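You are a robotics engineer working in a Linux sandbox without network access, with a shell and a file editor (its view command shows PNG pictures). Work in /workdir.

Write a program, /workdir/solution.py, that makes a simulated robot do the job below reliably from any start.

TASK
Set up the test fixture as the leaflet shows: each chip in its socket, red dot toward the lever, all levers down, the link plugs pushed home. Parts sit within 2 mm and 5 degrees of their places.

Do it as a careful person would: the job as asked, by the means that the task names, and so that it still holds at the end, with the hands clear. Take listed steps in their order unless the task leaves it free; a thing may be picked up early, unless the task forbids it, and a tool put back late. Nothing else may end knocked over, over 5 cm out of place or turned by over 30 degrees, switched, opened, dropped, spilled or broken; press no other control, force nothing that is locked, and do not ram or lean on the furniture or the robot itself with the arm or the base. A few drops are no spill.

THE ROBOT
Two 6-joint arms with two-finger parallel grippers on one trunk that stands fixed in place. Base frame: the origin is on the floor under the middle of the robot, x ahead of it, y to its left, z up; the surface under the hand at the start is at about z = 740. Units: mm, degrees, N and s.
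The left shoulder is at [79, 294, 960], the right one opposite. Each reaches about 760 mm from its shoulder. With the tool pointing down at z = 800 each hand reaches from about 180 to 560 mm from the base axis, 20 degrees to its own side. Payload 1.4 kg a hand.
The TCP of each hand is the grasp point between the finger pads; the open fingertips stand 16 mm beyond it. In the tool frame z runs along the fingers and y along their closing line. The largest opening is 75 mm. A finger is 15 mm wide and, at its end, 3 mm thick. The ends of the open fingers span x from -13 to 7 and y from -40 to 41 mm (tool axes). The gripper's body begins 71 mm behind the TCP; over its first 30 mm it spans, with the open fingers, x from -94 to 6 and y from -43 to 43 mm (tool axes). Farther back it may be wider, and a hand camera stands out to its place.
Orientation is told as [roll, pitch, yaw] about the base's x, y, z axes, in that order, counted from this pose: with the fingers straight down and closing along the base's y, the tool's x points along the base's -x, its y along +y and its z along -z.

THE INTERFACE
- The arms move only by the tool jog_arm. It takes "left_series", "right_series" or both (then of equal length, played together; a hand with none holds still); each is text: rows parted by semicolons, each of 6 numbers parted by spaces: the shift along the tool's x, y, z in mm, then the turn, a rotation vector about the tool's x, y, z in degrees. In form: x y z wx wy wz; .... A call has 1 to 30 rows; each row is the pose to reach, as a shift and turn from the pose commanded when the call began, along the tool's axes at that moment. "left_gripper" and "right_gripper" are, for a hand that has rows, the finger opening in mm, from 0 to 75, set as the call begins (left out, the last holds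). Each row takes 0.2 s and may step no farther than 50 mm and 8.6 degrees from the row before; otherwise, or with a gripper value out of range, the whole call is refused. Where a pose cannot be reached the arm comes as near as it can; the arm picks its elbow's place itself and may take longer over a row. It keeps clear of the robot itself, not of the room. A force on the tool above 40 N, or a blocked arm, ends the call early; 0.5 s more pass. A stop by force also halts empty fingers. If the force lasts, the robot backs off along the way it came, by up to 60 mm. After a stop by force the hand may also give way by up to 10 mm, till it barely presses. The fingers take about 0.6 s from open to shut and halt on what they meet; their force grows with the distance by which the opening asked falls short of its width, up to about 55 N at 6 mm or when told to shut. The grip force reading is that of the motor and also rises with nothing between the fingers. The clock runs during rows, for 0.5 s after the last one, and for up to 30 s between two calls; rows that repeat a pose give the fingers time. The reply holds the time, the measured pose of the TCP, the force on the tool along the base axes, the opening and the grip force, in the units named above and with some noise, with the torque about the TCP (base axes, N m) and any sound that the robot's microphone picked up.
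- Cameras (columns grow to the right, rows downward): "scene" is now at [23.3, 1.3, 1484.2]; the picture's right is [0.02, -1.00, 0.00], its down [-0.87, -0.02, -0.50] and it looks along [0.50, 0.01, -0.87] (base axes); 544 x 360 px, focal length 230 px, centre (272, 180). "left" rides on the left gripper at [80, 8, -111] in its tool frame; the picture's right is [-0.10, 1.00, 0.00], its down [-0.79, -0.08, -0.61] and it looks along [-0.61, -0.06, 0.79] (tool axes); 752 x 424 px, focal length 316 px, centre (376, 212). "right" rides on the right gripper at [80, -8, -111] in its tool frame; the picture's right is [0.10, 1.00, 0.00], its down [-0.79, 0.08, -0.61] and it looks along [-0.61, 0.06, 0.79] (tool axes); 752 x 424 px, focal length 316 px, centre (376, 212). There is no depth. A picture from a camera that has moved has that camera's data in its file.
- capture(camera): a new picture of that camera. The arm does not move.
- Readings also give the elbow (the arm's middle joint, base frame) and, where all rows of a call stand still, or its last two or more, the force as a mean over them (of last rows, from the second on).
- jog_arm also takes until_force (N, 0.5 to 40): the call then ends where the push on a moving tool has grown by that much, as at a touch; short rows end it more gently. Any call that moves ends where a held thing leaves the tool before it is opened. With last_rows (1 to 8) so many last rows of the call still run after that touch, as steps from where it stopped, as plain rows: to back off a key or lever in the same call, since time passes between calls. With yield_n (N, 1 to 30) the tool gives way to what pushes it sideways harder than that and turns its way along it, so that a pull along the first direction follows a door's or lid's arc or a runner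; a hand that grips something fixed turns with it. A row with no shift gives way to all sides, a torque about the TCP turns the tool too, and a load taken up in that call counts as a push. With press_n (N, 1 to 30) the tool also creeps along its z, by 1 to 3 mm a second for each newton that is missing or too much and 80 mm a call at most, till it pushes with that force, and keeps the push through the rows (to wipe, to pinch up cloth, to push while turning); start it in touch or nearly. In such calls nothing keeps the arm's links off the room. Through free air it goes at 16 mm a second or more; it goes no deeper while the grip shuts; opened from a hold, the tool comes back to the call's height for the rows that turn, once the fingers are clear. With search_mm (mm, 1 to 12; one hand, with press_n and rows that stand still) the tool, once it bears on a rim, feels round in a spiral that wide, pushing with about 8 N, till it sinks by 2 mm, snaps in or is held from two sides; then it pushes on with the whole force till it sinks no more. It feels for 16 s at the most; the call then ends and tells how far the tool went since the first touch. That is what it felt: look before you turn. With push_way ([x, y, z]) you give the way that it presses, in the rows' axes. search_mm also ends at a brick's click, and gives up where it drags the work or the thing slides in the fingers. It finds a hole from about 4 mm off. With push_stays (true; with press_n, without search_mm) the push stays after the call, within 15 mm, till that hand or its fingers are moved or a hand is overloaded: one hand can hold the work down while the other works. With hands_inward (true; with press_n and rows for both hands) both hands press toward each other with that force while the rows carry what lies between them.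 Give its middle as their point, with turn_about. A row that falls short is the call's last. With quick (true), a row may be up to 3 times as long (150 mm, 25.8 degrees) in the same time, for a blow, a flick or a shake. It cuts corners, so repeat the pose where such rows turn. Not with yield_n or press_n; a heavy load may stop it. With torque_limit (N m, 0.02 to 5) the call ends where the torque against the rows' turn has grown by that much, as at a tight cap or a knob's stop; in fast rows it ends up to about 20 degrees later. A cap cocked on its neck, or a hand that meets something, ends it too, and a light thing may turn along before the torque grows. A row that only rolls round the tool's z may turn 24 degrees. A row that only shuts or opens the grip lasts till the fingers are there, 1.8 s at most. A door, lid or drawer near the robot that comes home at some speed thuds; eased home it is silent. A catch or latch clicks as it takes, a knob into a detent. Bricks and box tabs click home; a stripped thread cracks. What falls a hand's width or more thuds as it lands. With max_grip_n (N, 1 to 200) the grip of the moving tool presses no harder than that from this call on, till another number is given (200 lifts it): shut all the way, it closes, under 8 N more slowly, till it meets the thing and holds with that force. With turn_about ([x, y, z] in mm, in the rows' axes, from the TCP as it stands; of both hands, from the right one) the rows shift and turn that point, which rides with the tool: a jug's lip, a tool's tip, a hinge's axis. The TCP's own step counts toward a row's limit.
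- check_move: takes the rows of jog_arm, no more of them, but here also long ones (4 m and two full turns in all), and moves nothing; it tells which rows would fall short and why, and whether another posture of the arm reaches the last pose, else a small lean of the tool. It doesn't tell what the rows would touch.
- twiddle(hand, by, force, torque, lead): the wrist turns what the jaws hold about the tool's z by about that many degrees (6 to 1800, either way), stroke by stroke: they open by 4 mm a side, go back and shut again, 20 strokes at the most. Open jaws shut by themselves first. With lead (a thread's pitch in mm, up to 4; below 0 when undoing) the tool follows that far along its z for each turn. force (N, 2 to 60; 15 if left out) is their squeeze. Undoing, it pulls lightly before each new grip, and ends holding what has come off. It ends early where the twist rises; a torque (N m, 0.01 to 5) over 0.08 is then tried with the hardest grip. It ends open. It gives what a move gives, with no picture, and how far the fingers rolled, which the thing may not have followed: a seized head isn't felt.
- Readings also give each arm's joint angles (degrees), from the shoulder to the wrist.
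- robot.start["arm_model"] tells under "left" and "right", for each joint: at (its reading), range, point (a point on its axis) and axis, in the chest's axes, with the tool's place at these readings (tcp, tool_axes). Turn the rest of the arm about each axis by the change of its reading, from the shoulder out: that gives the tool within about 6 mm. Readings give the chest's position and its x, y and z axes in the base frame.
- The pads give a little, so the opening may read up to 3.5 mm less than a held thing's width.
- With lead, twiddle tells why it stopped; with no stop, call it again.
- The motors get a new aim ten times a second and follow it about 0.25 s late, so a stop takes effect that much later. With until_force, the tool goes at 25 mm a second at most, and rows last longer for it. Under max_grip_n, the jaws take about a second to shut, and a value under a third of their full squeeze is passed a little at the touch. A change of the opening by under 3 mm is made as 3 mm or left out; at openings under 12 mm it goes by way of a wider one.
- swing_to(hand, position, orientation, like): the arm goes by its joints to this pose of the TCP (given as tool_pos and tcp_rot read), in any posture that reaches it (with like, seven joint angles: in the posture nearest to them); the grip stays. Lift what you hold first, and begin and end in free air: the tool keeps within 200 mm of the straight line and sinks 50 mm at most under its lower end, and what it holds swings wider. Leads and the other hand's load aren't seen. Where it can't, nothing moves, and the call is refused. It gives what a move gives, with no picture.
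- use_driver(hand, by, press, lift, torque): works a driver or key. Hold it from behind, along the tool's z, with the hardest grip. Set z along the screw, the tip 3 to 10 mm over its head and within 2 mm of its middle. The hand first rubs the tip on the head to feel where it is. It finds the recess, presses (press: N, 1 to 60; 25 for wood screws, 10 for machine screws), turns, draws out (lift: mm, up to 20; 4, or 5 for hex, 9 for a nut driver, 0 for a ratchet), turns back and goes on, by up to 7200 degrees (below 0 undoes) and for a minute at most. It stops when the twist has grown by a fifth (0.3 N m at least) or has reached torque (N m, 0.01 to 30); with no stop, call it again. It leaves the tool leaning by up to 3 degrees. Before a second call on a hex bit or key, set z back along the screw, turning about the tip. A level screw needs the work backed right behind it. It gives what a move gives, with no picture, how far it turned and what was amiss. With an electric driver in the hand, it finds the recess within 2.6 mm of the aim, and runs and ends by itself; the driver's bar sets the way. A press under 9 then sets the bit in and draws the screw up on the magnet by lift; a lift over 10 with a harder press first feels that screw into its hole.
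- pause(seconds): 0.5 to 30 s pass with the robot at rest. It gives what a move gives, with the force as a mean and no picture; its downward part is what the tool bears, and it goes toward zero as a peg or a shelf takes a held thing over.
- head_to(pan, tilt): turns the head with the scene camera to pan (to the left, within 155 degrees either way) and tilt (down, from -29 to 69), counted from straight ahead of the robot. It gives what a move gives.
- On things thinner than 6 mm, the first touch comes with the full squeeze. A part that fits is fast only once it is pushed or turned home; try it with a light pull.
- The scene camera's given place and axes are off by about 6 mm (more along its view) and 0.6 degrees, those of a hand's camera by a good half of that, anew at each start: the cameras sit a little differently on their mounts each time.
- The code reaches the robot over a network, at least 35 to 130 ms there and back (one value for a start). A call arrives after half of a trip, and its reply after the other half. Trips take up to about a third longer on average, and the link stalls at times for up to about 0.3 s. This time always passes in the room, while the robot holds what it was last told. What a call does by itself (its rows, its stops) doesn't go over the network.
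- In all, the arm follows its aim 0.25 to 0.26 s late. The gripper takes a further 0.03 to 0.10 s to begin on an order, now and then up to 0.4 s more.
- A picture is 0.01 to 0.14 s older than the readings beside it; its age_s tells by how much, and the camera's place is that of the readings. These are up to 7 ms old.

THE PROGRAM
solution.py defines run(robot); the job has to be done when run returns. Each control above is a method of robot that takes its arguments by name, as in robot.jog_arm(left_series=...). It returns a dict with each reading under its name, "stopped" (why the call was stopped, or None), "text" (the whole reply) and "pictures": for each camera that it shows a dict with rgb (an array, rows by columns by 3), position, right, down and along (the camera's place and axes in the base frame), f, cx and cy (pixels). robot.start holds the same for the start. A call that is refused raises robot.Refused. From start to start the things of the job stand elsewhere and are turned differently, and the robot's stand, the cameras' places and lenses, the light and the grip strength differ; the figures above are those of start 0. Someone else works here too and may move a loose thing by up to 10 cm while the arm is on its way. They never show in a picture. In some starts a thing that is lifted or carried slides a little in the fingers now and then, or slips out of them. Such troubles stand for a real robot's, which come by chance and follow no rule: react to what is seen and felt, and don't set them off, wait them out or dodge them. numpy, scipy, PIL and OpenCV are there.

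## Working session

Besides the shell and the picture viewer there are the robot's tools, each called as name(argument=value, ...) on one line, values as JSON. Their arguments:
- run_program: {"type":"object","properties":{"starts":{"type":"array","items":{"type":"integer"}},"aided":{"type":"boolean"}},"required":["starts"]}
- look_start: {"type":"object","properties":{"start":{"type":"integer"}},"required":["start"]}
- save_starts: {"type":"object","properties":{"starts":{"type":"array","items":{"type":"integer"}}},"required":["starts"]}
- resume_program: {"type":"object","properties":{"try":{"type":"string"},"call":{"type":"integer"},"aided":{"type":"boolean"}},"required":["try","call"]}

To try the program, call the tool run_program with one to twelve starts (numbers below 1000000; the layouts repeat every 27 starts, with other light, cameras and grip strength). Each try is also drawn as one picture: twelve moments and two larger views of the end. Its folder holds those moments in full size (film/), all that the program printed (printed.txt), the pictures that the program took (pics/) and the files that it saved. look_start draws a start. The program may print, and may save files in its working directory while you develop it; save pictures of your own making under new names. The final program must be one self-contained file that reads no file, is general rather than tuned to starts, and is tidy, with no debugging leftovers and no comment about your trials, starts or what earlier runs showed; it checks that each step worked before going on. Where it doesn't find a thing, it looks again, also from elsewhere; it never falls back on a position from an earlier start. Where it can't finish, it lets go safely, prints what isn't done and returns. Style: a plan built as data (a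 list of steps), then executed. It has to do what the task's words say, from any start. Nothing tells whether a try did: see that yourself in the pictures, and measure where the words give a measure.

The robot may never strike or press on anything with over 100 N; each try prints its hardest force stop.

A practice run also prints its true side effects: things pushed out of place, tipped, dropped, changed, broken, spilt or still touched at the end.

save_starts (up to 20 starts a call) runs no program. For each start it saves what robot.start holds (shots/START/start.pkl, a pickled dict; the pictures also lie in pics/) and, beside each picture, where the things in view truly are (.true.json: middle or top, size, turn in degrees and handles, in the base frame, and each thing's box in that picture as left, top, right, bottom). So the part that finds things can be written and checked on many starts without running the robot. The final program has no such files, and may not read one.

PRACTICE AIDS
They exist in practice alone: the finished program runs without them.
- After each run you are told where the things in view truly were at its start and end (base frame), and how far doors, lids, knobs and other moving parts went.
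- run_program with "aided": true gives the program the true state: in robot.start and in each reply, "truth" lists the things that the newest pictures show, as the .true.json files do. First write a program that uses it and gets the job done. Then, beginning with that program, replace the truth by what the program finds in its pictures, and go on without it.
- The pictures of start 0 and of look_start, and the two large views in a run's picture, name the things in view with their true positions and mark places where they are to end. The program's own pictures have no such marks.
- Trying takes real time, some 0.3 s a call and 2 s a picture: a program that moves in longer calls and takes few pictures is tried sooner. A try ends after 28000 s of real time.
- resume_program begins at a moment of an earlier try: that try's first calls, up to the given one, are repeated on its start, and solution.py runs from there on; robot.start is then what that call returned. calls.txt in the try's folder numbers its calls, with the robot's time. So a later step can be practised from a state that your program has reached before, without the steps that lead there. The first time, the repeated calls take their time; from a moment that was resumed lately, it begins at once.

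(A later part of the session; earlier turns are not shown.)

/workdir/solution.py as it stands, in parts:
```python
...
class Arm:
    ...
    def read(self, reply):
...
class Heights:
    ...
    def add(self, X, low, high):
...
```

run_program(starts=[187,214,163,164,165,166,167,168,169,170,171,172])

```text
start 187: the program ran to its end; ended at 1375 s after 889 calls; force stops 0; side effects: none; picture: runs/034_start187/film.png
truly, at the start (base frame, mm): grey chip middle [237.0, 534.0, 755.0], turned -16.0 degrees; purple chip middle [214.0, 458.0, 755.0], turned -16.0 degrees; red link plug middle [324.0, 173.0, 746.0], turned 73.0 degrees; yellow link plug middle [663.0, 154.0, 747.0], turned -139.0 degrees; blue link plug middle [470.0, 431.0, 746.0], turned 122.0 degrees; white link plug middle [465.0, 85.0, 746.0], turned -106.0 degrees; socket one lever middle [273.0, 369.0, 801.0], turned to 0.0 degrees (shut 90.0, open 0.0); socket two lever middle [308.0, 334.0, 801.0], turned to 0.0 degrees (shut 90.0, open 0.0); socket three lever middle [343.0, 299.0, 801.0], turned to 0.0 degrees (shut 90.0, open 0.0); socket four lever middle [379.0, 263.0, 801.0], turned to 0.0 degrees (shut 90.0, open 0.0); socket six lever middle [449.0, 193.0, 801.0], turned to 0.0 degrees (shut 90.0, open 0.0); socket five lever middle [414.0, 228.0, 801.0], turned to 0.0 degrees (shut 90.0, open 0.0); chip rest middle [179.0, 510.0, 748.0], turned -16.0 degrees; leaflet middle [689.0, 461.0, 873.0], turned -57.0 degrees; plug holder middle [651.0, 100.0, 751.0], turned -56.0 degrees
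truly, at the end (base frame, mm): white chip middle [304.0, 381.0, 785.0], turned -46.0 degrees; purple chip middle [410.0, 275.0, 785.0], turned -45.0 degrees; grey chip middle [375.0, 310.0, 785.0], turned -45.0 degrees; purple chip middle [339.0, 346.0, 785.0], turned -45.0 degrees; white chip middle [445.0, 240.0, 785.0], turned -45.0 degrees; grey chip middle [480.0, 204.0, 785.0], turned -45.0 degrees; red link plug middle [361.0, 438.0, 779.0], turned 135.0 degrees; yellow link plug middle [431.0, 368.0, 779.0], turned 135.0 degrees; blue link plug middle [467.0, 332.0, 779.0], turned 135.0 degrees; white link plug middle [537.0, 262.0, 779.0], turned 135.0 degrees; chip rest middle [179.0, 510.0, 748.0], turned -16.0 degrees; leaflet middle [689.0, 461.0, 873.0], turned -57.0 degrees
truly, parts that move: socket one lever turns from 90 (shut) to 0 (open) degrees: 0 at the start, 0 to 90 on the way, 90 at the end; socket two lever turns from 90 (shut) to 0 (open) degrees: 0 at the start, 0 to 90 on the way, 90 at the end; socket three lever turns from 90 (shut) to 0 (open) degrees: 0 at the start, 0 to 90 on the way, 90 at the end; socket four lever turns from 90 (shut) to 0 (open) degrees: 0 at the start, 0 to 90 on the way, 90 at the end; socket six lever turns from 90 (shut) to 0 (open) degrees: 0 at the start, 0 to 90 on the way, 90 at the end; socket five lever turns from 90 (shut) to 0 (open) degrees: 0 at the start, 0 to 90 on the way, 90 at the end
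The fixture is set up.

start 214: the program ran to its end; ended at 1141 s after 746 calls; force stops 0; side effects: none; picture: runs/034_start214/film.png
truly, at the start (base frame, mm): grey chip middle [237.0, 534.0, 755.0], turned -16.0 degrees; purple chip middle [214.0, 458.0, 755.0], turned -16.0 degrees; red link plug middle [324.0, 173.0, 746.0], turned 73.0 degrees; yellow link plug middle [663.0, 154.0, 747.0], turned -139.0 degrees; blue link plug middle [470.0, 431.0, 746.0], turned 122.0 degrees; white link plug middle [465.0, 85.0, 746.0], turned -106.0 degrees; socket one lever middle [273.0, 369.0, 801.0], turned to 0.0 degrees (shut 90.0, open 0.0); socket two lever middle [308.0, 334.0, 801.0], turned to 0.0 degrees (shut 90.0, open 0.0); socket three lever middle [343.0, 299.0, 801.0], turned to 0.0 degrees (shut 90.0, open 0.0); chip rest middle [179.0, 510.0, 748.0], turned -16.0 degrees; socket four lever middle [379.0, 263.0, 801.0], turned to 0.0 degrees (shut 90.0, open 0.0); socket five lever middle [414.0, 228.0, 801.0], turned to 0.0 degrees (shut 90.0, open 0.0); socket six lever middle [449.0, 193.0, 801.0], turned to 0.0 degrees (shut 90.0, open 0.0); leaflet middle [689.0, 461.0, 873.0], turned -57.0 degrees
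truly, at the end (base frame, mm): white chip middle [303.0, 381.0, 785.0], turned -45.0 degrees; purple chip middle [410.0, 275.0, 785.0], turned -45.0 degrees; grey chip middle [375.0, 311.0, 785.0], turned -45.0 degrees; purple chip middle [339.0, 346.0, 785.0], turned -45.0 degrees; white chip middle [445.0, 240.0, 785.0], turned -45.0 degrees; grey chip middle [481.0, 205.0, 785.0], turned -45.0 degrees; red link plug middle [361.0, 439.0, 779.0], turned 135.0 degrees; yellow link plug middle [431.0, 368.0, 779.0], turned 135.0 degrees; blue link plug middle [467.0, 332.0, 779.0], turned 135.0 degrees; white link plug middle [537.0, 262.0, 779.0], turned 135.0 degrees; chip rest middle [179.0, 510.0, 748.0], turned -16.0 degrees; leaflet middle [689.0, 461.0, 873.0], turned -57.0 degrees
truly, parts that move: socket one lever turns from 90 (shut) to 0 (open) degrees: 0 at the start, 0 to 90 on the way, 90 at the end; socket two lever turns from 90 (shut) to 0 (open) degrees: 0 at the start, 0 to 90 on the way, 90 at the end; socket three lever turns from 90 (shut) to 0 (open) degrees: 0 at the start, 0 to 90 on the way, 90 at the end; socket four lever turns from 90 (shut) to 0 (open) degrees: 0 at the start, 0 to 90 on the way, 90 at the end; socket five lever turns from 90 (shut) to 0 (open) degrees: 0 at the start, 0 to 90 on the way, 89.9 at the end; socket six lever turns from 90 (shut) to 0 (open) degrees: 0 at the start, 0 to 90 on the way, 90 at the end
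The fixture is set up.

start 163: the program ran to its end; ended at 1283 s after 814 calls; force stops 0; side effects: none; picture: runs/034_start163/film.png
truly, at the start (base frame, mm): white chip middle [493.0, 312.0, 755.0], turned -92.0 degrees; purple chip middle [415.0, 363.0, 755.0], turned 88.0 degrees; grey chip middle [491.0, 264.0, 755.0], turned -92.0 degrees; purple chip middle [411.0, 267.0, 755.0], turned -92.0 degrees; white chip middle [413.0, 315.0, 755.0], turned 88.0 degrees; grey chip middle [495.0, 360.0, 755.0], turned -92.0 degrees; red link plug middle [629.0, 47.0, 746.0], turned -40.0 degrees; yellow link plug middle [528.0, -332.0, 746.0], turned -174.0 degrees; blue link plug middle [558.0, -190.0, 746.0], turned 26.0 degrees; white link plug middle [384.0, -103.0, 746.0], turned 159.0 degrees; socket six lever middle [454.0, -81.0, 801.0], turned to 0.0 degrees (shut 90.0, open 0.0); socket five lever middle [454.0, -31.0, 801.0], turned to 0.0 degrees (shut 90.0, open 0.0); socket four lever middle [454.0, 19.0, 801.0], turned to 0.0 degrees (shut 90.0, open 0.0); socket three lever middle [454.0, 69.0, 801.0], turned to 0.0 degrees (shut 90.0, open 0.0); socket two lever middle [454.0, 119.0, 801.0], turned to 0.0 degrees (shut 90.0, open 0.0); socket one lever middle [454.0, 169.0, 801.0], turned to 0.0 degrees (shut 90.0, open 0.0)
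truly, at the end (base frame, mm): white chip middle [483.0, 155.0, 785.0], turned -90.0 degrees; purple chip middle [484.0, 5.0, 785.0], turned -90.0 degrees; grey chip middle [484.0, 55.0, 785.0], turned -90.0 degrees; purple chip middle [484.0, 105.0, 785.0], turned -90.0 degrees; white chip middle [484.0, -45.0, 785.0], turned -90.0 degrees; grey chip middle [485.0, -95.0, 785.0], turned -90.0 degrees; red link plug middle [565.0, 155.0, 779.0], turned 90.0 degrees; yellow link plug middle [565.0, 55.0, 779.0], turned 90.0 degrees; blue link plug middle [565.0, 5.0, 779.0], turned 90.0 degrees; white link plug middle [565.0, -95.0, 779.0], turned 90.0 degrees; chip rest middle [453.0, 314.0, 748.0], turned -92.0 degrees; plug holder middle [490.0, -250.0, 751.0], turned -90.0 degrees; socket six lever middle [434.0, -81.0, 781.0], turned to 90.0 degrees (shut 90.0, open 0.0)
truly, parts that move: socket six lever turns from 90 (shut) to 0 (open) degrees: 0 at the start, 0 to 90 on the way, 90 at the end; socket five lever turns from 90 (shut) to 0 (open) degrees: 0 at the start, 0 to 90 on the way, 90 at the end; socket four lever turns from 90 (shut) to 0 (open) degrees: 0 at the start, 0 to 90 on the way, 90 at the end; socket three lever turns from 90 (shut) to 0 (open) degrees: 0 at the start, 0 to 88.7 on the way, 88.7 at the end; socket two lever turns from 90 (shut) to 0 (open) degrees: 0 at the start, 0 to 90 on the way, 90 at the end; socket one lever turns from 90 (shut) to 0 (open) degrees: 0 at the start, 0 to 90 on the way, 90 at the end
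The fixture is set up.

start 164: the program ran to its end; ended at 1271 s after 799 calls; force stops 0; side effects: none; picture: runs/034_start164/film.png
truly, at the start (base frame, mm): white chip middle [552.0, 134.0, 755.0], turned -73.0 degrees; purple chip middle [461.0, 157.0, 755.0], turned 107.0 degrees; grey chip middle [566.0, 88.0, 755.0], turned -73.0 degrees; purple chip middle [489.0, 65.0, 755.0], turned -73.0 degrees; white chip middle [475.0, 111.0, 755.0], turned 107.0 degrees; grey chip middle [538.0, 180.0, 755.0], turned -73.0 degrees; red link plug middle [345.0, -515.0, 747.0], turned -30.0 degrees; yellow link plug middle [462.0, -392.0, 746.0], turned -166.0 degrees; blue link plug middle [522.0, -603.0, 746.0], turned -27.0 degrees; white link plug middle [396.0, -122.0, 746.0], turned -109.0 degrees; socket six lever middle [454.0, -281.0, 801.0], turned to 0.0 degrees (shut 90.0, open 0.0); socket five lever middle [454.0, -231.0, 801.0], turned to 0.0 degrees (shut 90.0, open 0.0); socket four lever middle [454.0, -182.0, 801.0], turned to 0.0 degrees (shut 90.0, open 0.0); socket one lever middle [454.0, -31.0, 801.0], turned to 0.0 degrees (shut 90.0, open 0.0); plug holder middle [414.0, -475.0, 751.0], turned -96.0 degrees; chip rest middle [514.0, 123.0, 748.0], turned -73.0 degrees
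truly, at the end (base frame, mm): white chip middle [485.0, -45.0, 785.0], turned -90.0 degrees; purple chip middle [485.0, -195.0, 785.0], turned -90.0 degrees; grey chip middle [485.0, -295.0, 785.0], turned -90.0 degrees; purple chip middle [484.0, -95.0, 785.0], turned -90.0 degrees; white chip middle [485.0, -245.0, 785.0], turned -90.0 degrees; grey chip middle [484.0, -145.0, 785.0], turned -90.0 degrees; red link plug middle [565.0, -45.0, 779.0], turned 90.0 degrees; yellow link plug middle [565.0, -145.0, 779.0], turned 90.0 degrees; blue link plug middle [565.0, -195.0, 779.0], turned 90.0 degrees; white link plug middle [565.0, -295.0, 779.0], turned 90.0 degrees; socket six lever middle [434.0, -281.0, 781.0], turned to 90.0 degrees (shut 90.0, open 0.0); plug holder middle [414.0, -475.0, 751.0], turned -96.0 degrees; socket five lever middle [434.0, -231.0, 781.0], turned to 90.0 degrees (shut 90.0, open 0.0); socket four lever middle [434.0, -182.0, 781.0], turned to 90.0 degrees (shut 90.0, open 0.0); socket three lever middle [434.0, -131.0, 781.0], turned to 90.0 degrees (shut 90.0, open 0.0); socket two lever middle [434.0, -82.0, 781.0], turned to 90.0 degrees (shut 90.0, open 0.0)
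truly, parts that move: socket six lever turns from 90 (shut) to 0 (open) degrees: 0 at the start, 0 to 90 on the way, 90 at the end; socket five lever turns from 90 (shut) to 0 (open) degrees: 0 at the start, 0 to 90 on the way, 90 at the end; socket four lever turns from 90 (shut) to 0 (open) degrees: 0 at the start, 0 to 90 on the way, 90 at the end; socket one lever turns from 90 (shut) to 0 (open) degrees: 0 at the start, 0 to 90 on the way, 90 at the end; socket two lever turns from 90 (shut) to 0 (open) degrees: 0 at the start, 0 to 90 on the way, 90 at the end; socket three lever turns from 90 (shut) to 0 (open) degrees: 0 at the start, 0 to 90 on the way, 90 at the end
The fixture is set up.

start 165: the program ran to its end; ended at 1227 s after 775 calls; force stops 0; side effects: none; picture: runs/034_start165/film.png
truly, at the start (base frame, mm): white chip middle [519.0, 237.0, 755.0], turned -62.0 degrees; purple chip middle [426.0, 242.0, 755.0], turned 118.0 degrees; grey chip middle [541.0, 194.0, 755.0], turned -62.0 degrees; purple chip middle [470.0, 157.0, 755.0], turned -62.0 degrees; white chip middle [448.0, 200.0, 755.0], turned 118.0 degrees; grey chip middle [497.0, 279.0, 755.0], turned -62.0 degrees; red link plug middle [508.0, -294.0, 746.0], turned -47.0 degrees; yellow link plug middle [645.0, -241.0, 746.0], turned 15.0 degrees; blue link plug middle [646.0, -165.0, 746.0], turned 77.0 degrees; white link plug middle [688.0, -353.0, 746.0], turned -104.0 degrees; plug holder middle [490.0, -350.0, 751.0], turned -90.0 degrees; socket six lever middle [454.0, -181.0, 801.0], turned to 0.0 degrees (shut 90.0, open 0.0); chip rest middle [483.0, 218.0, 748.0], turned -62.0 degrees; socket five lever middle [454.0, -131.0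, 801.0], turned to 0.0 degrees (shut 90.0, open 0.0)
truly, at the end (base frame, mm): white chip middle [484.0, 56.0, 785.0], turned -90.0 degrees; purple chip middle [485.0, -95.0, 785.0], turned -90.0 degrees; grey chip middle [484.0, -45.0, 785.0], turned -90.0 degrees; purple chip middle [484.0, 5.0, 785.0], turned -90.0 degrees; white chip middle [485.0, -145.0, 785.0], turned -90.0 degrees; grey chip middle [485.0, -194.0, 785.0], turned -90.0 degrees; red link plug middle [565.0, 55.0, 779.0], turned 90.0 degrees; yellow link plug middle [565.0, -45.0, 779.0], turned 90.0 degrees; blue link plug middle [565.0, -95.0, 779.0], turned 90.0 degrees; white link plug middle [565.0, -195.0, 779.0], turned 90.0 degrees; plug holder middle [490.0, -350.0, 751.0], turned -90.0 degrees; socket six lever middle [434.0, -181.0, 781.0], turned to 90.0 degrees (shut 90.0, open 0.0); chip rest middle [482.0, 220.0, 748.0], turned -62.0 degrees; socket five lever middle [434.0, -131.0, 781.0], turned to 90.0 degrees (shut 90.0, open 0.0)
truly, parts that move: socket six lever turns from 90 (shut) to 0 (open) degrees: 0 at the start, 0 to 90 on the way, 90 at the end; socket five lever turns from 90 (shut) to 0 (open) degrees: 0 at the start, 0 to 90 on the way, 90 at the end; socket one lever turns from 90 (shut) to 0 (open) degrees: 0 at the start, 0 to 90 on the way, 90 at the end; socket four lever turns from 90 (shut) to 0 (open) degrees: 0 at the start, 0 to 90 on the way, 90 at the end; socket two lever turns from 90 (shut) to 0 (open) degrees: 0 at the start, 0 to 90 on the way, 90 at the end; socket three lever turns from 90 (shut) to 0 (open) degrees: 0 at the start, 0 to 90 on the way, 90 at the end
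The fixture is set up.

start 166: the program ran to its end; ended at 1236 s after 788 calls; force stops 0; side effects: none; picture: runs/034_start166/film.png
truly, at the start (base frame, mm): white chip middle [526.0, 251.0, 755.0], turned -83.0 degrees; purple chip middle [441.0, 289.0, 755.0], turned 97.0 degrees; grey chip middle [532.0, 203.0, 755.0], turned -83.0 degrees; purple chip middle [453.0, 193.0, 755.0], turned -83.0 degrees; white chip middle [447.0, 241.0, 755.0], turned 97.0 degrees; grey chip middle [521.0, 298.0, 755.0], turned -83.0 degrees; red link plug middle [351.0, -144.0, 746.0], turned -102.0 degrees; yellow link plug middle [611.0, -345.0, 746.0], turned -55.0 degrees; blue link plug middle [497.0, -424.0, 746.0], turned 53.0 degrees; white link plug middle [375.0, -10.0, 746.0], turned -137.0 degrees; socket five lever middle [454.0, -131.0, 801.0], turned to 0.0 degrees (shut 90.0, open 0.0); socket six lever middle [454.0, -181.0, 801.0], turned to 0.0 degrees (shut 90.0, open 0.0); socket four lever middle [454.0, -81.0, 801.0], turned to 0.0 degrees (shut 90.0, open 0.0); socket three lever middle [454.0, -31.0, 801.0], turned to 0.0 degrees (shut 90.0, open 0.0); socket two lever middle [454.0, 19.0, 801.0], turned to 0.0 degrees (shut 90.0, open 0.0); socket one lever middle [454.0, 69.0, 801.0], turned to 0.0 degrees (shut 90.0, open 0.0)
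truly, at the end (base frame, mm): white chip middle [484.0, 56.0, 785.0], turned -90.0 degrees; purple chip middle [485.0, -95.0, 785.0], turned -90.0 degrees; grey chip middle [484.0, -45.0, 785.0], turned -90.0 degrees; purple chip middle [485.0, 5.0, 785.0], turned -90.0 degrees; white chip middle [485.0, -145.0, 785.0], turned -90.0 degrees; grey chip middle [484.0, -195.0, 785.0], turned -91.0 degrees; red link plug middle [565.0, 55.0, 779.0], turned 90.0 degrees; yellow link plug middle [565.0, -45.0, 779.0], turned 90.0 degrees; blue link plug middle [565.0, -95.0, 779.0], turned 90.0 degrees; white link plug middle [565.0, -195.0, 779.0], turned 90.0 degrees; plug holder middle [490.0, -350.0, 751.0], turned -90.0 degrees; socket six lever middle [434.0, -181.0, 781.0], turned to 90.0 degrees (shut 90.0, open 0.0); chip rest middle [486.0, 247.0, 748.0], turned -83.0 degrees; socket five lever middle [434.0, -131.0, 781.0], turned to 90.0 degrees (shut 90.0, open 0.0)
truly, parts that move: socket five lever turns from 90 (shut) to 0 (open) degrees: 0 at the start, 0 to 90 on the way, 90 at the end; socket six lever turns from 90 (shut) to 0 (open) degrees: 0 at the start, 0 to 90 on the way, 90 at the end; socket four lever turns from 90 (shut) to 0 (open) degrees: 0 at the start, 0 to 90 on the way, 90 at the end; socket three lever turns from 90 (shut) to 0 (open) degrees: 0 at the start, 0 to 90 on the way, 90 at the end; socket two lever turns from 90 (shut) to 0 (open) degrees: 0 at the start, 0 to 90 on the way, 90 at the end; socket one lever turns from 90 (shut) to 0 (open) degrees: 0 at the start, 0 to 90 on the way, 90 at the end
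The fixture is set up.

start 167: the program ran to its end; ended at 1342 s after 810 calls; force stops 0; side effects: none; picture: runs/034_start167/film.png
truly, at the start (base frame, mm): white chip middle [529.0, 231.0, 755.0], turned -114.0 degrees; purple chip middle [475.0, 307.0, 755.0], turned 66.0 degrees; grey chip middle [510.0, 187.0, 755.0], turned -114.0 degrees; purple chip middle [436.0, 219.0, 755.0], turned -114.0 degrees; white chip middle [456.0, 263.0, 755.0], turned 66.0 degrees; grey chip middle [549.0, 275.0, 755.0], turned -114.0 degrees; red link plug middle [322.0, -109.0, 746.0], turned 37.0 degrees; yellow link plug middle [651.0, -174.0, 746.0], turned -36.0 degrees; blue link plug middle [522.0, -412.0, 746.0], turned 64.0 degrees; white link plug middle [373.0, -338.0, 748.0], turned 44.0 degrees; socket five lever middle [454.0, -131.0, 801.0], turned to 0.0 degrees (shut 90.0, open 0.0); socket six lever middle [454.0, -181.0, 801.0], turned to 0.0 degrees (shut 90.0, open 0.0); socket four lever middle [454.0, -81.0, 801.0], turned to 0.0 degrees (shut 90.0, open 0.0); socket three lever middle [454.0, -31.0, 801.0], turned to 0.0 degrees (shut 90.0, open 0.0); socket two lever middle [454.0, 19.0, 801.0], turned to 0.0 degrees (shut 90.0, open 0.0); socket one lever middle [454.0, 69.0, 801.0], turned to 0.0 degrees (shut 90.0, open 0.0)
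truly, at the end (base frame, mm): white chip middle [484.0, 55.0, 785.0], turned -90.0 degrees; purple chip middle [485.0, -94.0, 785.0], turned -90.0 degrees; grey chip middle [484.0, -45.0, 785.0], turned -91.0 degrees; purple chip middle [484.0, 5.0, 785.0], turned -90.0 degrees; white chip middle [484.0, -145.0, 785.0], turned -90.0 degrees; grey chip middle [485.0, -195.0, 785.0], turned -90.0 degrees; red link plug middle [565.0, 55.0, 779.0], turned 90.0 degrees; yellow link plug middle [565.0, -45.0, 779.0], turned 90.0 degrees; blue link plug middle [565.0, -95.0, 779.0], turned 90.0 degrees; white link plug middle [565.0, -195.0, 779.0], turned 90.0 degrees; plug holder middle [479.0, -332.0, 751.0], turned -88.0 degrees; socket six lever middle [434.0, -181.0, 781.0], turned to 90.0 degrees (shut 90.0, open 0.0); chip rest middle [492.0, 246.0, 748.0], turned -114.0 degrees; socket five lever middle [434.0, -131.0, 781.0], turned to 90.0 degrees (shut 90.0, open 0.0); socket four lever middle [434.0, -81.0, 781.0], turned to 90.0 degrees (shut 90.0, open 0.0)
truly, parts that move: socket five lever turns from 90 (shut) to 0 (open) degrees: 0 at the start, 0 to 90 on the way, 90 at the end; socket six lever turns from 90 (shut) to 0 (open) degrees: 0 at the start, 0 to 90 on the way, 90 at the end; socket four lever turns from 90 (shut) to 0 (open) degrees: 0 at the start, 0 to 90 on the way, 90 at the end; socket three lever turns from 90 (shut) to 0 (open) degrees: 0 at the start, 0 to 90 on the way, 90 at the end; socket two lever turns from 90 (shut) to 0 (open) degrees: 0 at the start, 0 to 90 on the way, 90 at the end; socket one lever turns from 90 (shut) to 0 (open) degrees: 0 at the start, 0 to 90 on the way, 90 at the end
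The fixture is set up.

start 168: the program ran to its end; ended at 1211 s after 727 calls; force stops 0; side effects: none; picture: runs/034_start168/film.png
truly, at the start (base frame, mm): white chip middle [564.0, 300.0, 755.0], turned -123.0 degrees; purple chip middle [523.0, 384.0, 755.0], turned 57.0 degrees; grey chip middle [538.0, 260.0, 755.0], turned -123.0 degrees; purple chip middle [471.0, 304.0, 755.0], turned -123.0 degrees; white chip middle [497.0, 344.0, 755.0], turned 57.0 degrees; grey chip middle [590.0, 340.0, 755.0], turned -123.0 degrees; red link plug middle [599.0, -365.0, 746.0], turned 26.0 degrees; yellow link plug middle [329.0, -3.0, 746.0], turned -132.0 degrees; blue link plug middle [691.0, -138.0, 746.0], turned 174.0 degrees; white link plug middle [439.0, -350.0, 746.0], turned -179.0 degrees; plug holder middle [490.0, -250.0, 751.0], turned -90.0 degrees; chip rest middle [531.0, 322.0, 748.0], turned -123.0 degrees; socket one lever middle [454.0, 169.0, 801.0], turned to 0.0 degrees (shut 90.0, open 0.0); socket six lever middle [454.0, -81.0, 801.0], turned to 0.0 degrees (shut 90.0, open 0.0)
truly, at the end (base frame, mm): white chip middle [485.0, 155.0, 785.0], turned -90.0 degrees; purple chip middle [485.0, 5.0, 785.0], turned -90.0 degrees; grey chip middle [484.0, -95.0, 785.0], turned -90.0 degrees; purple chip middle [484.0, 105.0, 785.0], turned -90.0 degrees; white chip middle [485.0, -45.0, 785.0], turned -90.0 degrees; grey chip middle [484.0, 55.0, 785.0], turned -90.0 degrees; red link plug middle [565.0, 155.0, 779.0], turned 90.0 degrees; yellow link plug middle [565.0, 55.0, 779.0], turned 90.0 degrees; blue link plug middle [565.0, 5.0, 779.0], turned 90.0 degrees; white link plug middle [565.0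, -95.0, 779.0], turned 90.0 degrees; plug holder middle [490.0, -250.0, 751.0], turned -90.0 degrees; chip rest middle [528.0, 320.0, 748.0], turned -123.0 degrees
truly, parts that move: socket one lever turns from 90 (shut) to 0 (open) degrees: 0 at the start, 0 to 90 on the way, 90 at the end; socket six lever turns from 90 (shut) to 0 (open) degrees: 0 at the start, 0 to 90 on the way, 90 at the end; socket two lever turns from 90 (shut) to 0 (open) degrees: 0 at the start, 0 to 90 on the way, 90 at the end; socket three lever turns from 90 (shut) to 0 (open) degrees: 0 at the start, 0 to 90 on the way, 90 at the end; socket four lever turns from 90 (shut) to 0 (open) degrees: 0 at the start, 0 to 90 on the way, 90 at the end; socket five lever turns from 90 (shut) to 0 (open) degrees: 0 at the start, 0 to 90 on the way, 90 at the end
The fixture is set up.

start 169: the program ran to its end; ended at 1250 s after 799 calls; force stops 0; side effects: none; picture: runs/034_start169/film.png
truly, at the start (base frame, mm): white chip middle [455.0, 289.0, 755.0], turned -103.0 degrees; purple chip middle [388.0, 354.0, 755.0], turned 77.0 degrees; grey chip middle [445.0, 243.0, 755.0], turned -103.0 degrees; purple chip middle [367.0, 261.0, 755.0], turned -103.0 degrees; white chip middle [378.0, 307.0, 755.0], turned 77.0 degrees; grey chip middle [466.0, 336.0, 755.0], turned -103.0 degrees; red link plug middle [444.0, -223.0, 746.0], turned 70.0 degrees; yellow link plug middle [584.0, -414.0, 746.0], turned -146.0 degrees; blue link plug middle [715.0, -235.0, 746.0], turned 71.0 degrees; white link plug middle [646.0, -275.0, 746.0], turned 148.0 degrees; plug holder middle [490.0, -300.0, 751.0], turned -90.0 degrees; chip rest middle [417.0, 298.0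, 748.0], turned -103.0 degrees; socket six lever middle [454.0, -131.0, 801.0], turned to 0.0 degrees (shut 90.0, open 0.0); socket five lever middle [454.0, -81.0, 801.0], turned to 0.0 degrees (shut 90.0, open 0.0)
truly, at the end (base frame, mm): white chip middle [484.0, 105.0, 785.0], turned -90.0 degrees; purple chip middle [485.0, 55.0, 785.0], turned -90.0 degrees; grey chip middle [485.0, -145.0, 785.0], turned -90.0 degrees; purple chip middle [484.0, -45.0, 785.0], turned -90.0 degrees; white chip middle [484.0, -94.0, 785.0], turned -90.0 degrees; grey chip middle [484.0, 5.0, 785.0], turned -90.0 degrees; red link plug middle [565.0, 105.0, 779.0], turned 90.0 degrees; yellow link plug middle [565.0, 5.0, 779.0], turned 90.0 degrees; blue link plug middle [565.0, -45.0, 779.0], turned 90.0 degrees; white link plug middle [565.0, -145.0, 779.0], turned 90.0 degrees; chip rest middle [416.0, 298.0, 748.0], turned -104.0 degrees; plug holder middle [490.0, -300.0, 751.0], turned -90.0 degrees; socket six lever middle [434.0, -131.0, 781.0], turned to 90.0 degrees (shut 90.0, open 0.0)
truly, parts that move: socket six lever turns from 90 (shut) to 0 (open) degrees: 0 at the start, 0 to 90 on the way, 90 at the end; socket five lever turns from 90 (shut) to 0 (open) degrees: 0 at the start, 0 to 90 on the way, 90 at the end; socket one lever turns from 90 (shut) to 0 (open) degrees: 0 at the start, 0 to 90 on the way, 90 at the end; socket two lever turns from 90 (shut) to 0 (open) degrees: 0 at the start, 0 to 90 on the way, 90 at the end; socket three lever turns from 90 (shut) to 0 (open) degrees: 0 at the start, 0 to 90 on the way, 90 at the end; socket four lever turns from 90 (shut) to 0 (open) degrees: 0 at the start, 0 to 90 on the way, 90 at the end
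The fixture is set up.

start 170: the program ran to its end; ended at 1084 s after 688 calls; force stops 0; side effects: none; picture: runs/034_start170/film.png
truly, at the start (base frame, mm): white chip middle [535.0, 326.0, 755.0], turned -79.0 degrees; purple chip middle [447.0, 358.0, 755.0], turned 101.0 degrees; grey chip middle [544.0, 279.0, 755.0], turned -79.0 degrees; purple chip middle [465.0, 264.0, 755.0], turned -79.0 degrees; white chip middle [456.0, 311.0, 755.0], turned 101.0 degrees; grey chip middle [525.0, 374.0, 755.0], turned -79.0 degrees; red link plug middle [562.0, -334.0, 746.0], turned -176.0 degrees; yellow link plug middle [313.0, 31.0, 746.0], turned 58.0 degrees; blue link plug middle [317.0, -82.0, 746.0], turned -118.0 degrees; white link plug middle [432.0, -176.0, 746.0], turned -97.0 degrees; socket six lever middle [454.0, -81.0, 801.0], turned to 0.0 degrees (shut 90.0, open 0.0); socket five lever middle [454.0, -31.0, 801.0], turned to 0.0 degrees (shut 90.0, open 0.0); socket four lever middle [454.0, 19.0, 801.0], turned to 0.0 degrees (shut 90.0, open 0.0); socket three lever middle [454.0, 69.0, 801.0], turned to 0.0 degrees (shut 90.0, open 0.0); socket two lever middle [454.0, 119.0, 801.0], turned to 0.0 degrees (shut 90.0, open 0.0); socket one lever middle [454.0, 169.0, 801.0], turned to 0.0 degrees (shut 90.0, open 0.0)
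truly, at the end (base frame, mm): white chip middle [484.0, 155.0, 785.0], turned -90.0 degrees; purple chip middle [484.0, 5.0, 785.0], turned -90.0 degrees; grey chip middle [484.0, -95.0, 785.0], turned -90.0 degrees; purple chip middle [484.0, 105.0, 785.0], turned -90.0 degrees; white chip middle [484.0, -45.0, 785.0], turned -91.0 degrees; grey chip middle [485.0, 55.0, 785.0], turned -90.0 degrees; red link plug middle [565.0, 155.0, 779.0], turned 90.0 degrees; yellow link plug middle [565.0, 55.0, 779.0], turned 90.0 degrees; blue link plug middle [565.0, 5.0, 779.0], turned 90.0 degrees; white link plug middle [565.0, -95.0, 779.0], turned 90.0 degrees; chip rest middle [495.0, 319.0, 748.0], turned -79.0 degrees; plug holder middle [490.0, -250.0, 751.0], turned -90.0 degrees; socket six lever middle [434.0, -81.0, 781.0], turned to 90.0 degrees (shut 90.0, open 0.0)
truly, parts that move: socket six lever turns from 90 (shut) to 0 (open) degrees: 0 at the start, 0 to 90 on the way, 90 at the end; socket five lever turns from 90 (shut) to 0 (open) degrees: 0 at the start, 0 to 90 on the way, 90 at the end; socket four lever turns from 90 (shut) to 0 (open) degrees: 0 at the start, 0 to 90 on the way, 90 at the end; socket three lever turns from 90 (shut) to 0 (open) degrees: 0 at the start, 0 to 90 on the way, 90 at the end; socket two lever turns from 90 (shut) to 0 (open) degrees: 0 at the start, 0 to 90 on the way, 90 at the end; socket one lever turns from 90 (shut) to 0 (open) degrees: 0 at the start, 0 to 90 on the way, 90 at the end
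The fixture is set up.

start 171: the program ran to its end; ended at 1305 s after 814 calls; force stops 0; side effects: none; picture: runs/034_start171/film.png
truly, at the start (base frame, mm): white chip middle [635.0, 244.0, 755.0], turned -97.0 degrees; purple chip middle [562.0, 301.0, 755.0], turned 83.0 degrees; grey chip middle [630.0, 196.0, 755.0], turned -97.0 degrees; purple chip middle [550.0, 205.0, 755.0], turned -97.0 degrees; white chip middle [556.0, 253.0, 755.0], turned 83.0 degrees; grey chip middle [641.0, 291.0, 755.0], turned -97.0 degrees; red link plug middle [613.0, -269.0, 746.0], turned -62.0 degrees; yellow link plug middle [342.0, -269.0, 746.0], turned 32.0 degrees; blue link plug middle [353.0, -180.0, 746.0], turned 60.0 degrees; white link plug middle [629.0, -371.0, 746.0], turned 77.0 degrees; plug holder middle [490.0, -350.0, 751.0], turned -90.0 degrees; socket six lever middle [454.0, -181.0, 801.0], turned to 0.0 degrees (shut 90.0, open 0.0); socket five lever middle [454.0, -131.0, 801.0], turned to 0.0 degrees (shut 90.0, open 0.0)
truly, at the end (base frame, mm): white chip middle [484.0, -145.0, 785.0], turned -91.0 degrees; purple chip middle [484.0, -95.0, 785.0], turned -90.0 degrees; grey chip middle [484.0, -195.0, 785.0], turned -90.0 degrees; purple chip middle [484.0, 5.0, 785.0], turned -90.0 degrees; white chip middle [484.0, 55.0, 785.0], turned -90.0 degrees; grey chip middle [484.0, -45.0, 785.0], turned -90.0 degrees; red link plug middle [565.0, 55.0, 779.0], turned 90.0 degrees; yellow link plug middle [565.0, -45.0, 779.0], turned 90.0 degrees; blue link plug middle [565.0, -95.0, 779.0], turned 90.0 degrees; white link plug middle [565.0, -195.0, 779.0], turned 90.0 degrees; plug holder middle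 [490.0, -350.0, 751.0], turned -90.0 degrees; socket six lever middle [434.0, -181.0, 781.0], turned to 90.0 degrees (shut 90.0, open 0.0); socket five lever middle [434.0, -131.0, 781.0], turned to 90.0 degrees (shut 90.0, open 0.0); socket four lever middle [434.0, -82.0, 781.0], turned to 89.9 degrees (shut 90.0, open 0.0); chip rest middle [595.0, 247.0, 748.0], turned -96.0 degrees
truly, parts that move: socket six lever turns from 90 (shut) to 0 (open) degrees: 0 at the start, 0 to 90 on the way, 90 at the end; socket five lever turns from 90 (shut) to 0 (open) degrees: 0 at the start, 0 to 90 on the way, 90 at the end; socket one lever turns from 90 (shut) to 0 (open) degrees: 0 at the start, 0 to 90 on the way, 90 at the end; socket four lever turns from 90 (shut) to 0 (open) degrees: 0 at the start, 0 to 90 on the way, 89.9 at the end; socket two lever turns from 90 (shut) to 0 (open) degrees: 0 at the start, 0 to 90 on the way, 90 at the end; socket three lever turns from 90 (shut) to 0 (open) degrees: 0 at the start, 0 to 90 on the way, 90 at the end
The fixture is set up.

start 172: the program ran to its end; ended at 1204 s after 754 calls; force stops 0; side effects: none; picture: runs/034_start172/film.png
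truly, at the start (base frame, mm): white chip middle [536.0, 313.0, 755.0], turned -106.0 degrees; purple chip middle [472.0, 381.0, 755.0], turned 74.0 degrees; grey chip middle [523.0, 267.0, 755.0], turned -106.0 degrees; purple chip middle [446.0, 288.0, 755.0], turned -106.0 degrees; white chip middle [459.0, 335.0, 755.0], turned 74.0 degrees; grey chip middle [549.0, 359.0, 755.0], turned -106.0 degrees; red link plug middle [580.0, -399.0, 746.0], turned -93.0 degrees; yellow link plug middle [392.0, 30.0, 746.0], turned -73.0 degrees; blue link plug middle [694.0, -227.0, 746.0], turned 166.0 degrees; white link plug middle [402.0, -203.0, 746.0], turned 45.0 degrees; socket six lever middle [454.0, -131.0, 801.0], turned to 0.0 degrees (shut 90.0, open 0.0); socket five lever middle [454.0, -81.0, 801.0], turned to 0.0 degrees (shut 90.0, open 0.0); socket one lever middle [454.0, 119.0, 801.0], turned to 0.0 degrees (shut 90.0, open 0.0); socket two lever middle [454.0, 69.0, 801.0], turned to 0.0 degrees (shut 90.0, open 0.0); socket four lever middle [454.0, -31.0, 801.0], turned to 0.0 degrees (shut 90.0, open 0.0); plug holder middle [490.0, -300.0, 751.0], turned -90.0 degrees
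truly, at the end (base frame, mm): white chip middle [484.0, 105.0, 785.0], turned -90.0 degrees; purple chip middle [485.0, -45.0, 785.0], turned -90.0 degrees; grey chip middle [485.0, 5.0, 785.0], turned -90.0 degrees; purple chip middle [485.0, 55.0, 785.0], turned -90.0 degrees; white chip middle [484.0, -95.0, 785.0], turned -90.0 degrees; grey chip middle [485.0, -145.0, 785.0], turned -90.0 degrees; red link plug middle [565.0, 105.0, 779.0], turned 90.0 degrees; yellow link plug middle [565.0, 5.0, 779.0], turned 90.0 degrees; blue link plug middle [565.0, -45.0, 779.0], turned 90.0 degrees; white link plug middle [565.0, -145.0, 779.0], turned 90.0 degrees; plug holder middle [490.0, -300.0, 751.0], turned -90.0 degrees; chip rest middle [497.0, 323.0, 748.0], turned -106.0 degrees; socket six lever middle [434.0, -131.0, 781.0], turned to 90.0 degrees (shut 90.0, open 0.0); socket five lever middle [434.0, -81.0, 781.0], turned to 90.0 degrees (shut 90.0, open 0.0)
truly, parts that move: socket six lever turns from 90 (shut) to 0 (open) degrees: 0 at the start, 0 to 90 on the way, 90 at the end; socket five lever turns from 90 (shut) to 0 (open) degrees: 0 at the start, 0 to 90 on the way, 90 at the end; socket one lever turns from 90 (shut) to 0 (open) degrees: 0 at the start, 0 to 90 on the way, 90 at the end; socket two lever turns from 90 (shut) to 0 (open) degrees: 0 at the start, 0 to 90 on the way, 90 at the end; socket four lever turns from 90 (shut) to 0 (open) degrees: 0 at the start, 0 to 90 on the way, 90 at the end; socket three lever turns from 90 (shut) to 0 (open) degrees: 0 at the start, 0 to 90 on the way, 90 at the end
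The fixture is set up.
```

```bash
cd /workdir; rm -rf /tmp/src_run034; cp -r src /tmp/src_run034; for d in runs/034_start*; do echo ${d#*start} $(grep -c "^\[.*route" $d/out.txt) $(grep TROUBLE $d/out.txt | sed 's/TROUBLE //' | cut -c1-75 | tr '\n' ';'); done; cat build.py; df -h /workdir | tail -1
```

```text
163 18
164 19
165 18
166 17
167 18 [241] the white chip is not where it was;
168 17
169 18
170 16
171 18
172 18
187 18 [615] the left arm finds no clear way;[619] the left arm finds no clear way;[623] the left arm finds no clear way;[627] the left arm finds no clear way;[631] the left arm finds no clear way;[635] the left arm finds no clear way;
214 16
import sys, glob, re
arg = sys.argv[1] if len(sys.argv) > 1 else None
src = ''.join(open(f).read() for f in sorted(glob.glob('/workdir/src/*.py')))
if arg == 'final':
    out = ''.join(l for l in src.splitlines(True) if not l.rstrip().endswith('#dev'))
else:
    out = src + '\n' + open('/workdir/dev/rec.py').read() + '\n' + (open(arg).read() if arg else '') + '\nrun = recorded(run)\n'
open('/workdir/solution.py', 'w').write(out)
open('/workdir/dev/lib.py', 'w').write(src + '\nnp.set_printoptions(precision=2, suppress=True, linewidth=200)\ndef note(*a): pass\ndef keep(*a): pass\n')
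compile(out, 'solution.py', 'exec'); print('built', len(out.splitlines()), 'lines')
/dev/vda        252G   25G   57G  30% /
```

```bash
cd /workdir && cp solution.py /tmp/solution_dev034.py && python3 build.py final && python3 -m py_compile solution.py && wc solution.py && grep -nE "#dev|note\(|keep\(|true_lever|open\(|pickle|truth|Recorder|\brun [0-9]|trial|start [0-9]" solution.py; awk 'length>140' solution.py | wc -l; python3 -m pyflakes solution.py 2>&1 | head; python3 - <<'E'
import ast,re
src=open('/workdir/solution.py').read(); t=ast.parse(src)
names=set()
for n in ast.walk(t):
    if isinstance(n,(ast.FunctionDef,ast.ClassDef)): names.add(n.name)
for n in t.body:
    if isinstance(n,ast.Assign):
        for x in ast.walk(n):
            if isinstance(x,ast.Name) and isinstance(x.ctx,ast.Store): names.add(x.id)
for n in ast.walk(t):
    if isinstance(n,ast.Attribute) and isinstance(n.ctx,ast.Store): names.add(n.attr)
print([n for n in sorted(names) if len(re.findall(r'\b'+n+r'\b',src))<2])
E
grep -n "#" solution.py | cut -c1-170 | sed -n 1,200p | grep -v "^[0-9]*:# ---" | sed 's/.*#/#/' | head -70
```

```text
built 1945 lines
 1945 12401 95322 solution.py
3
python3.13: No module named pyflakes
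['run']
# tool axes with the fingers straight down
# middles (tool frame) and radii
# An outline is an array of rows: a point, the edge's direction (the inside lies to its left), and
# the change of colour from the outside to the inside.
# Fixture frame: the middle of the board's top, x from the levers to the jacks, y along the row.
# a box: its low and its high corner
# Tool frame; y counts from the finger's pad.
# z, rear x, thickness
# Chip frame: the middle of its top, the red dot toward -x.
# colour change at the rim, the lid and the dot
# Plug frame: the middle of the face with the pins, which point along -z and stand apart in y.
# Each kind lists its grasps as tool poses in its own frame, with a cost and a finger opening.
# the middle of the fingertips' ends
# the middle of what the pads touch of a plug
# on the table, on the chip rest
# wider fingers would straddle a socket
# a plug on its side, about its body's middle, pins toward -x
# how else a thing that fell may rest
# how far each joint trails its command
# N m for each degree that a joint is held back
# of the base, the joints, their sag, the reach
# what the latest picture adds to the model
# samples of the colours that the camera gives these
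# what the hand holds, by which grasp, and its pose in the tool frame
# ---- where the hand truly is
# ---- pictures
# ---- motion
# on the fixture: labels, a pad, the front wall
# clear of the fingers
# where a thing was last lost; grasps that failed
# ---- getting about
# ---- finding the fixture
# where it has to be set down once more
# at the pads, z along the camera's ray to them
# the top of a seated chip over the board
# Lever frame: the pivot, z along the lever.
# where the knob sits between the pads
# a harder grip would brake the knob as it turns between them
# A hand that holds a plug upright has its camera level with the board and the jack out of sight,
# so the pins feel for their holes. The wrist is too weak at that tilt to push the plug home.
# sockets 1 to 6, as on the leaflet
# jacks A, C, D and F
```

```bash
cd /workdir && ls && wc -l solution.py src/*
```

```text
__pycache__
build.py
dev
exp
pics
runs
shots
solution.py
src
start0
truth.py
v
  1945 solution.py
    88 src/10_geometry.py
    67 src/20_kinematics.py
   203 src/30_vision.py
   103 src/35_shapes.py
   215 src/37_things.py
   254 src/40_arm.py
   320 src/50_bench.py
   428 src/60_handling.py
    61 src/70_chips.py
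    96 src/75_levers.py
   101 src/80_plugs.py
    45 src/90_plan.py
  3926 total
```

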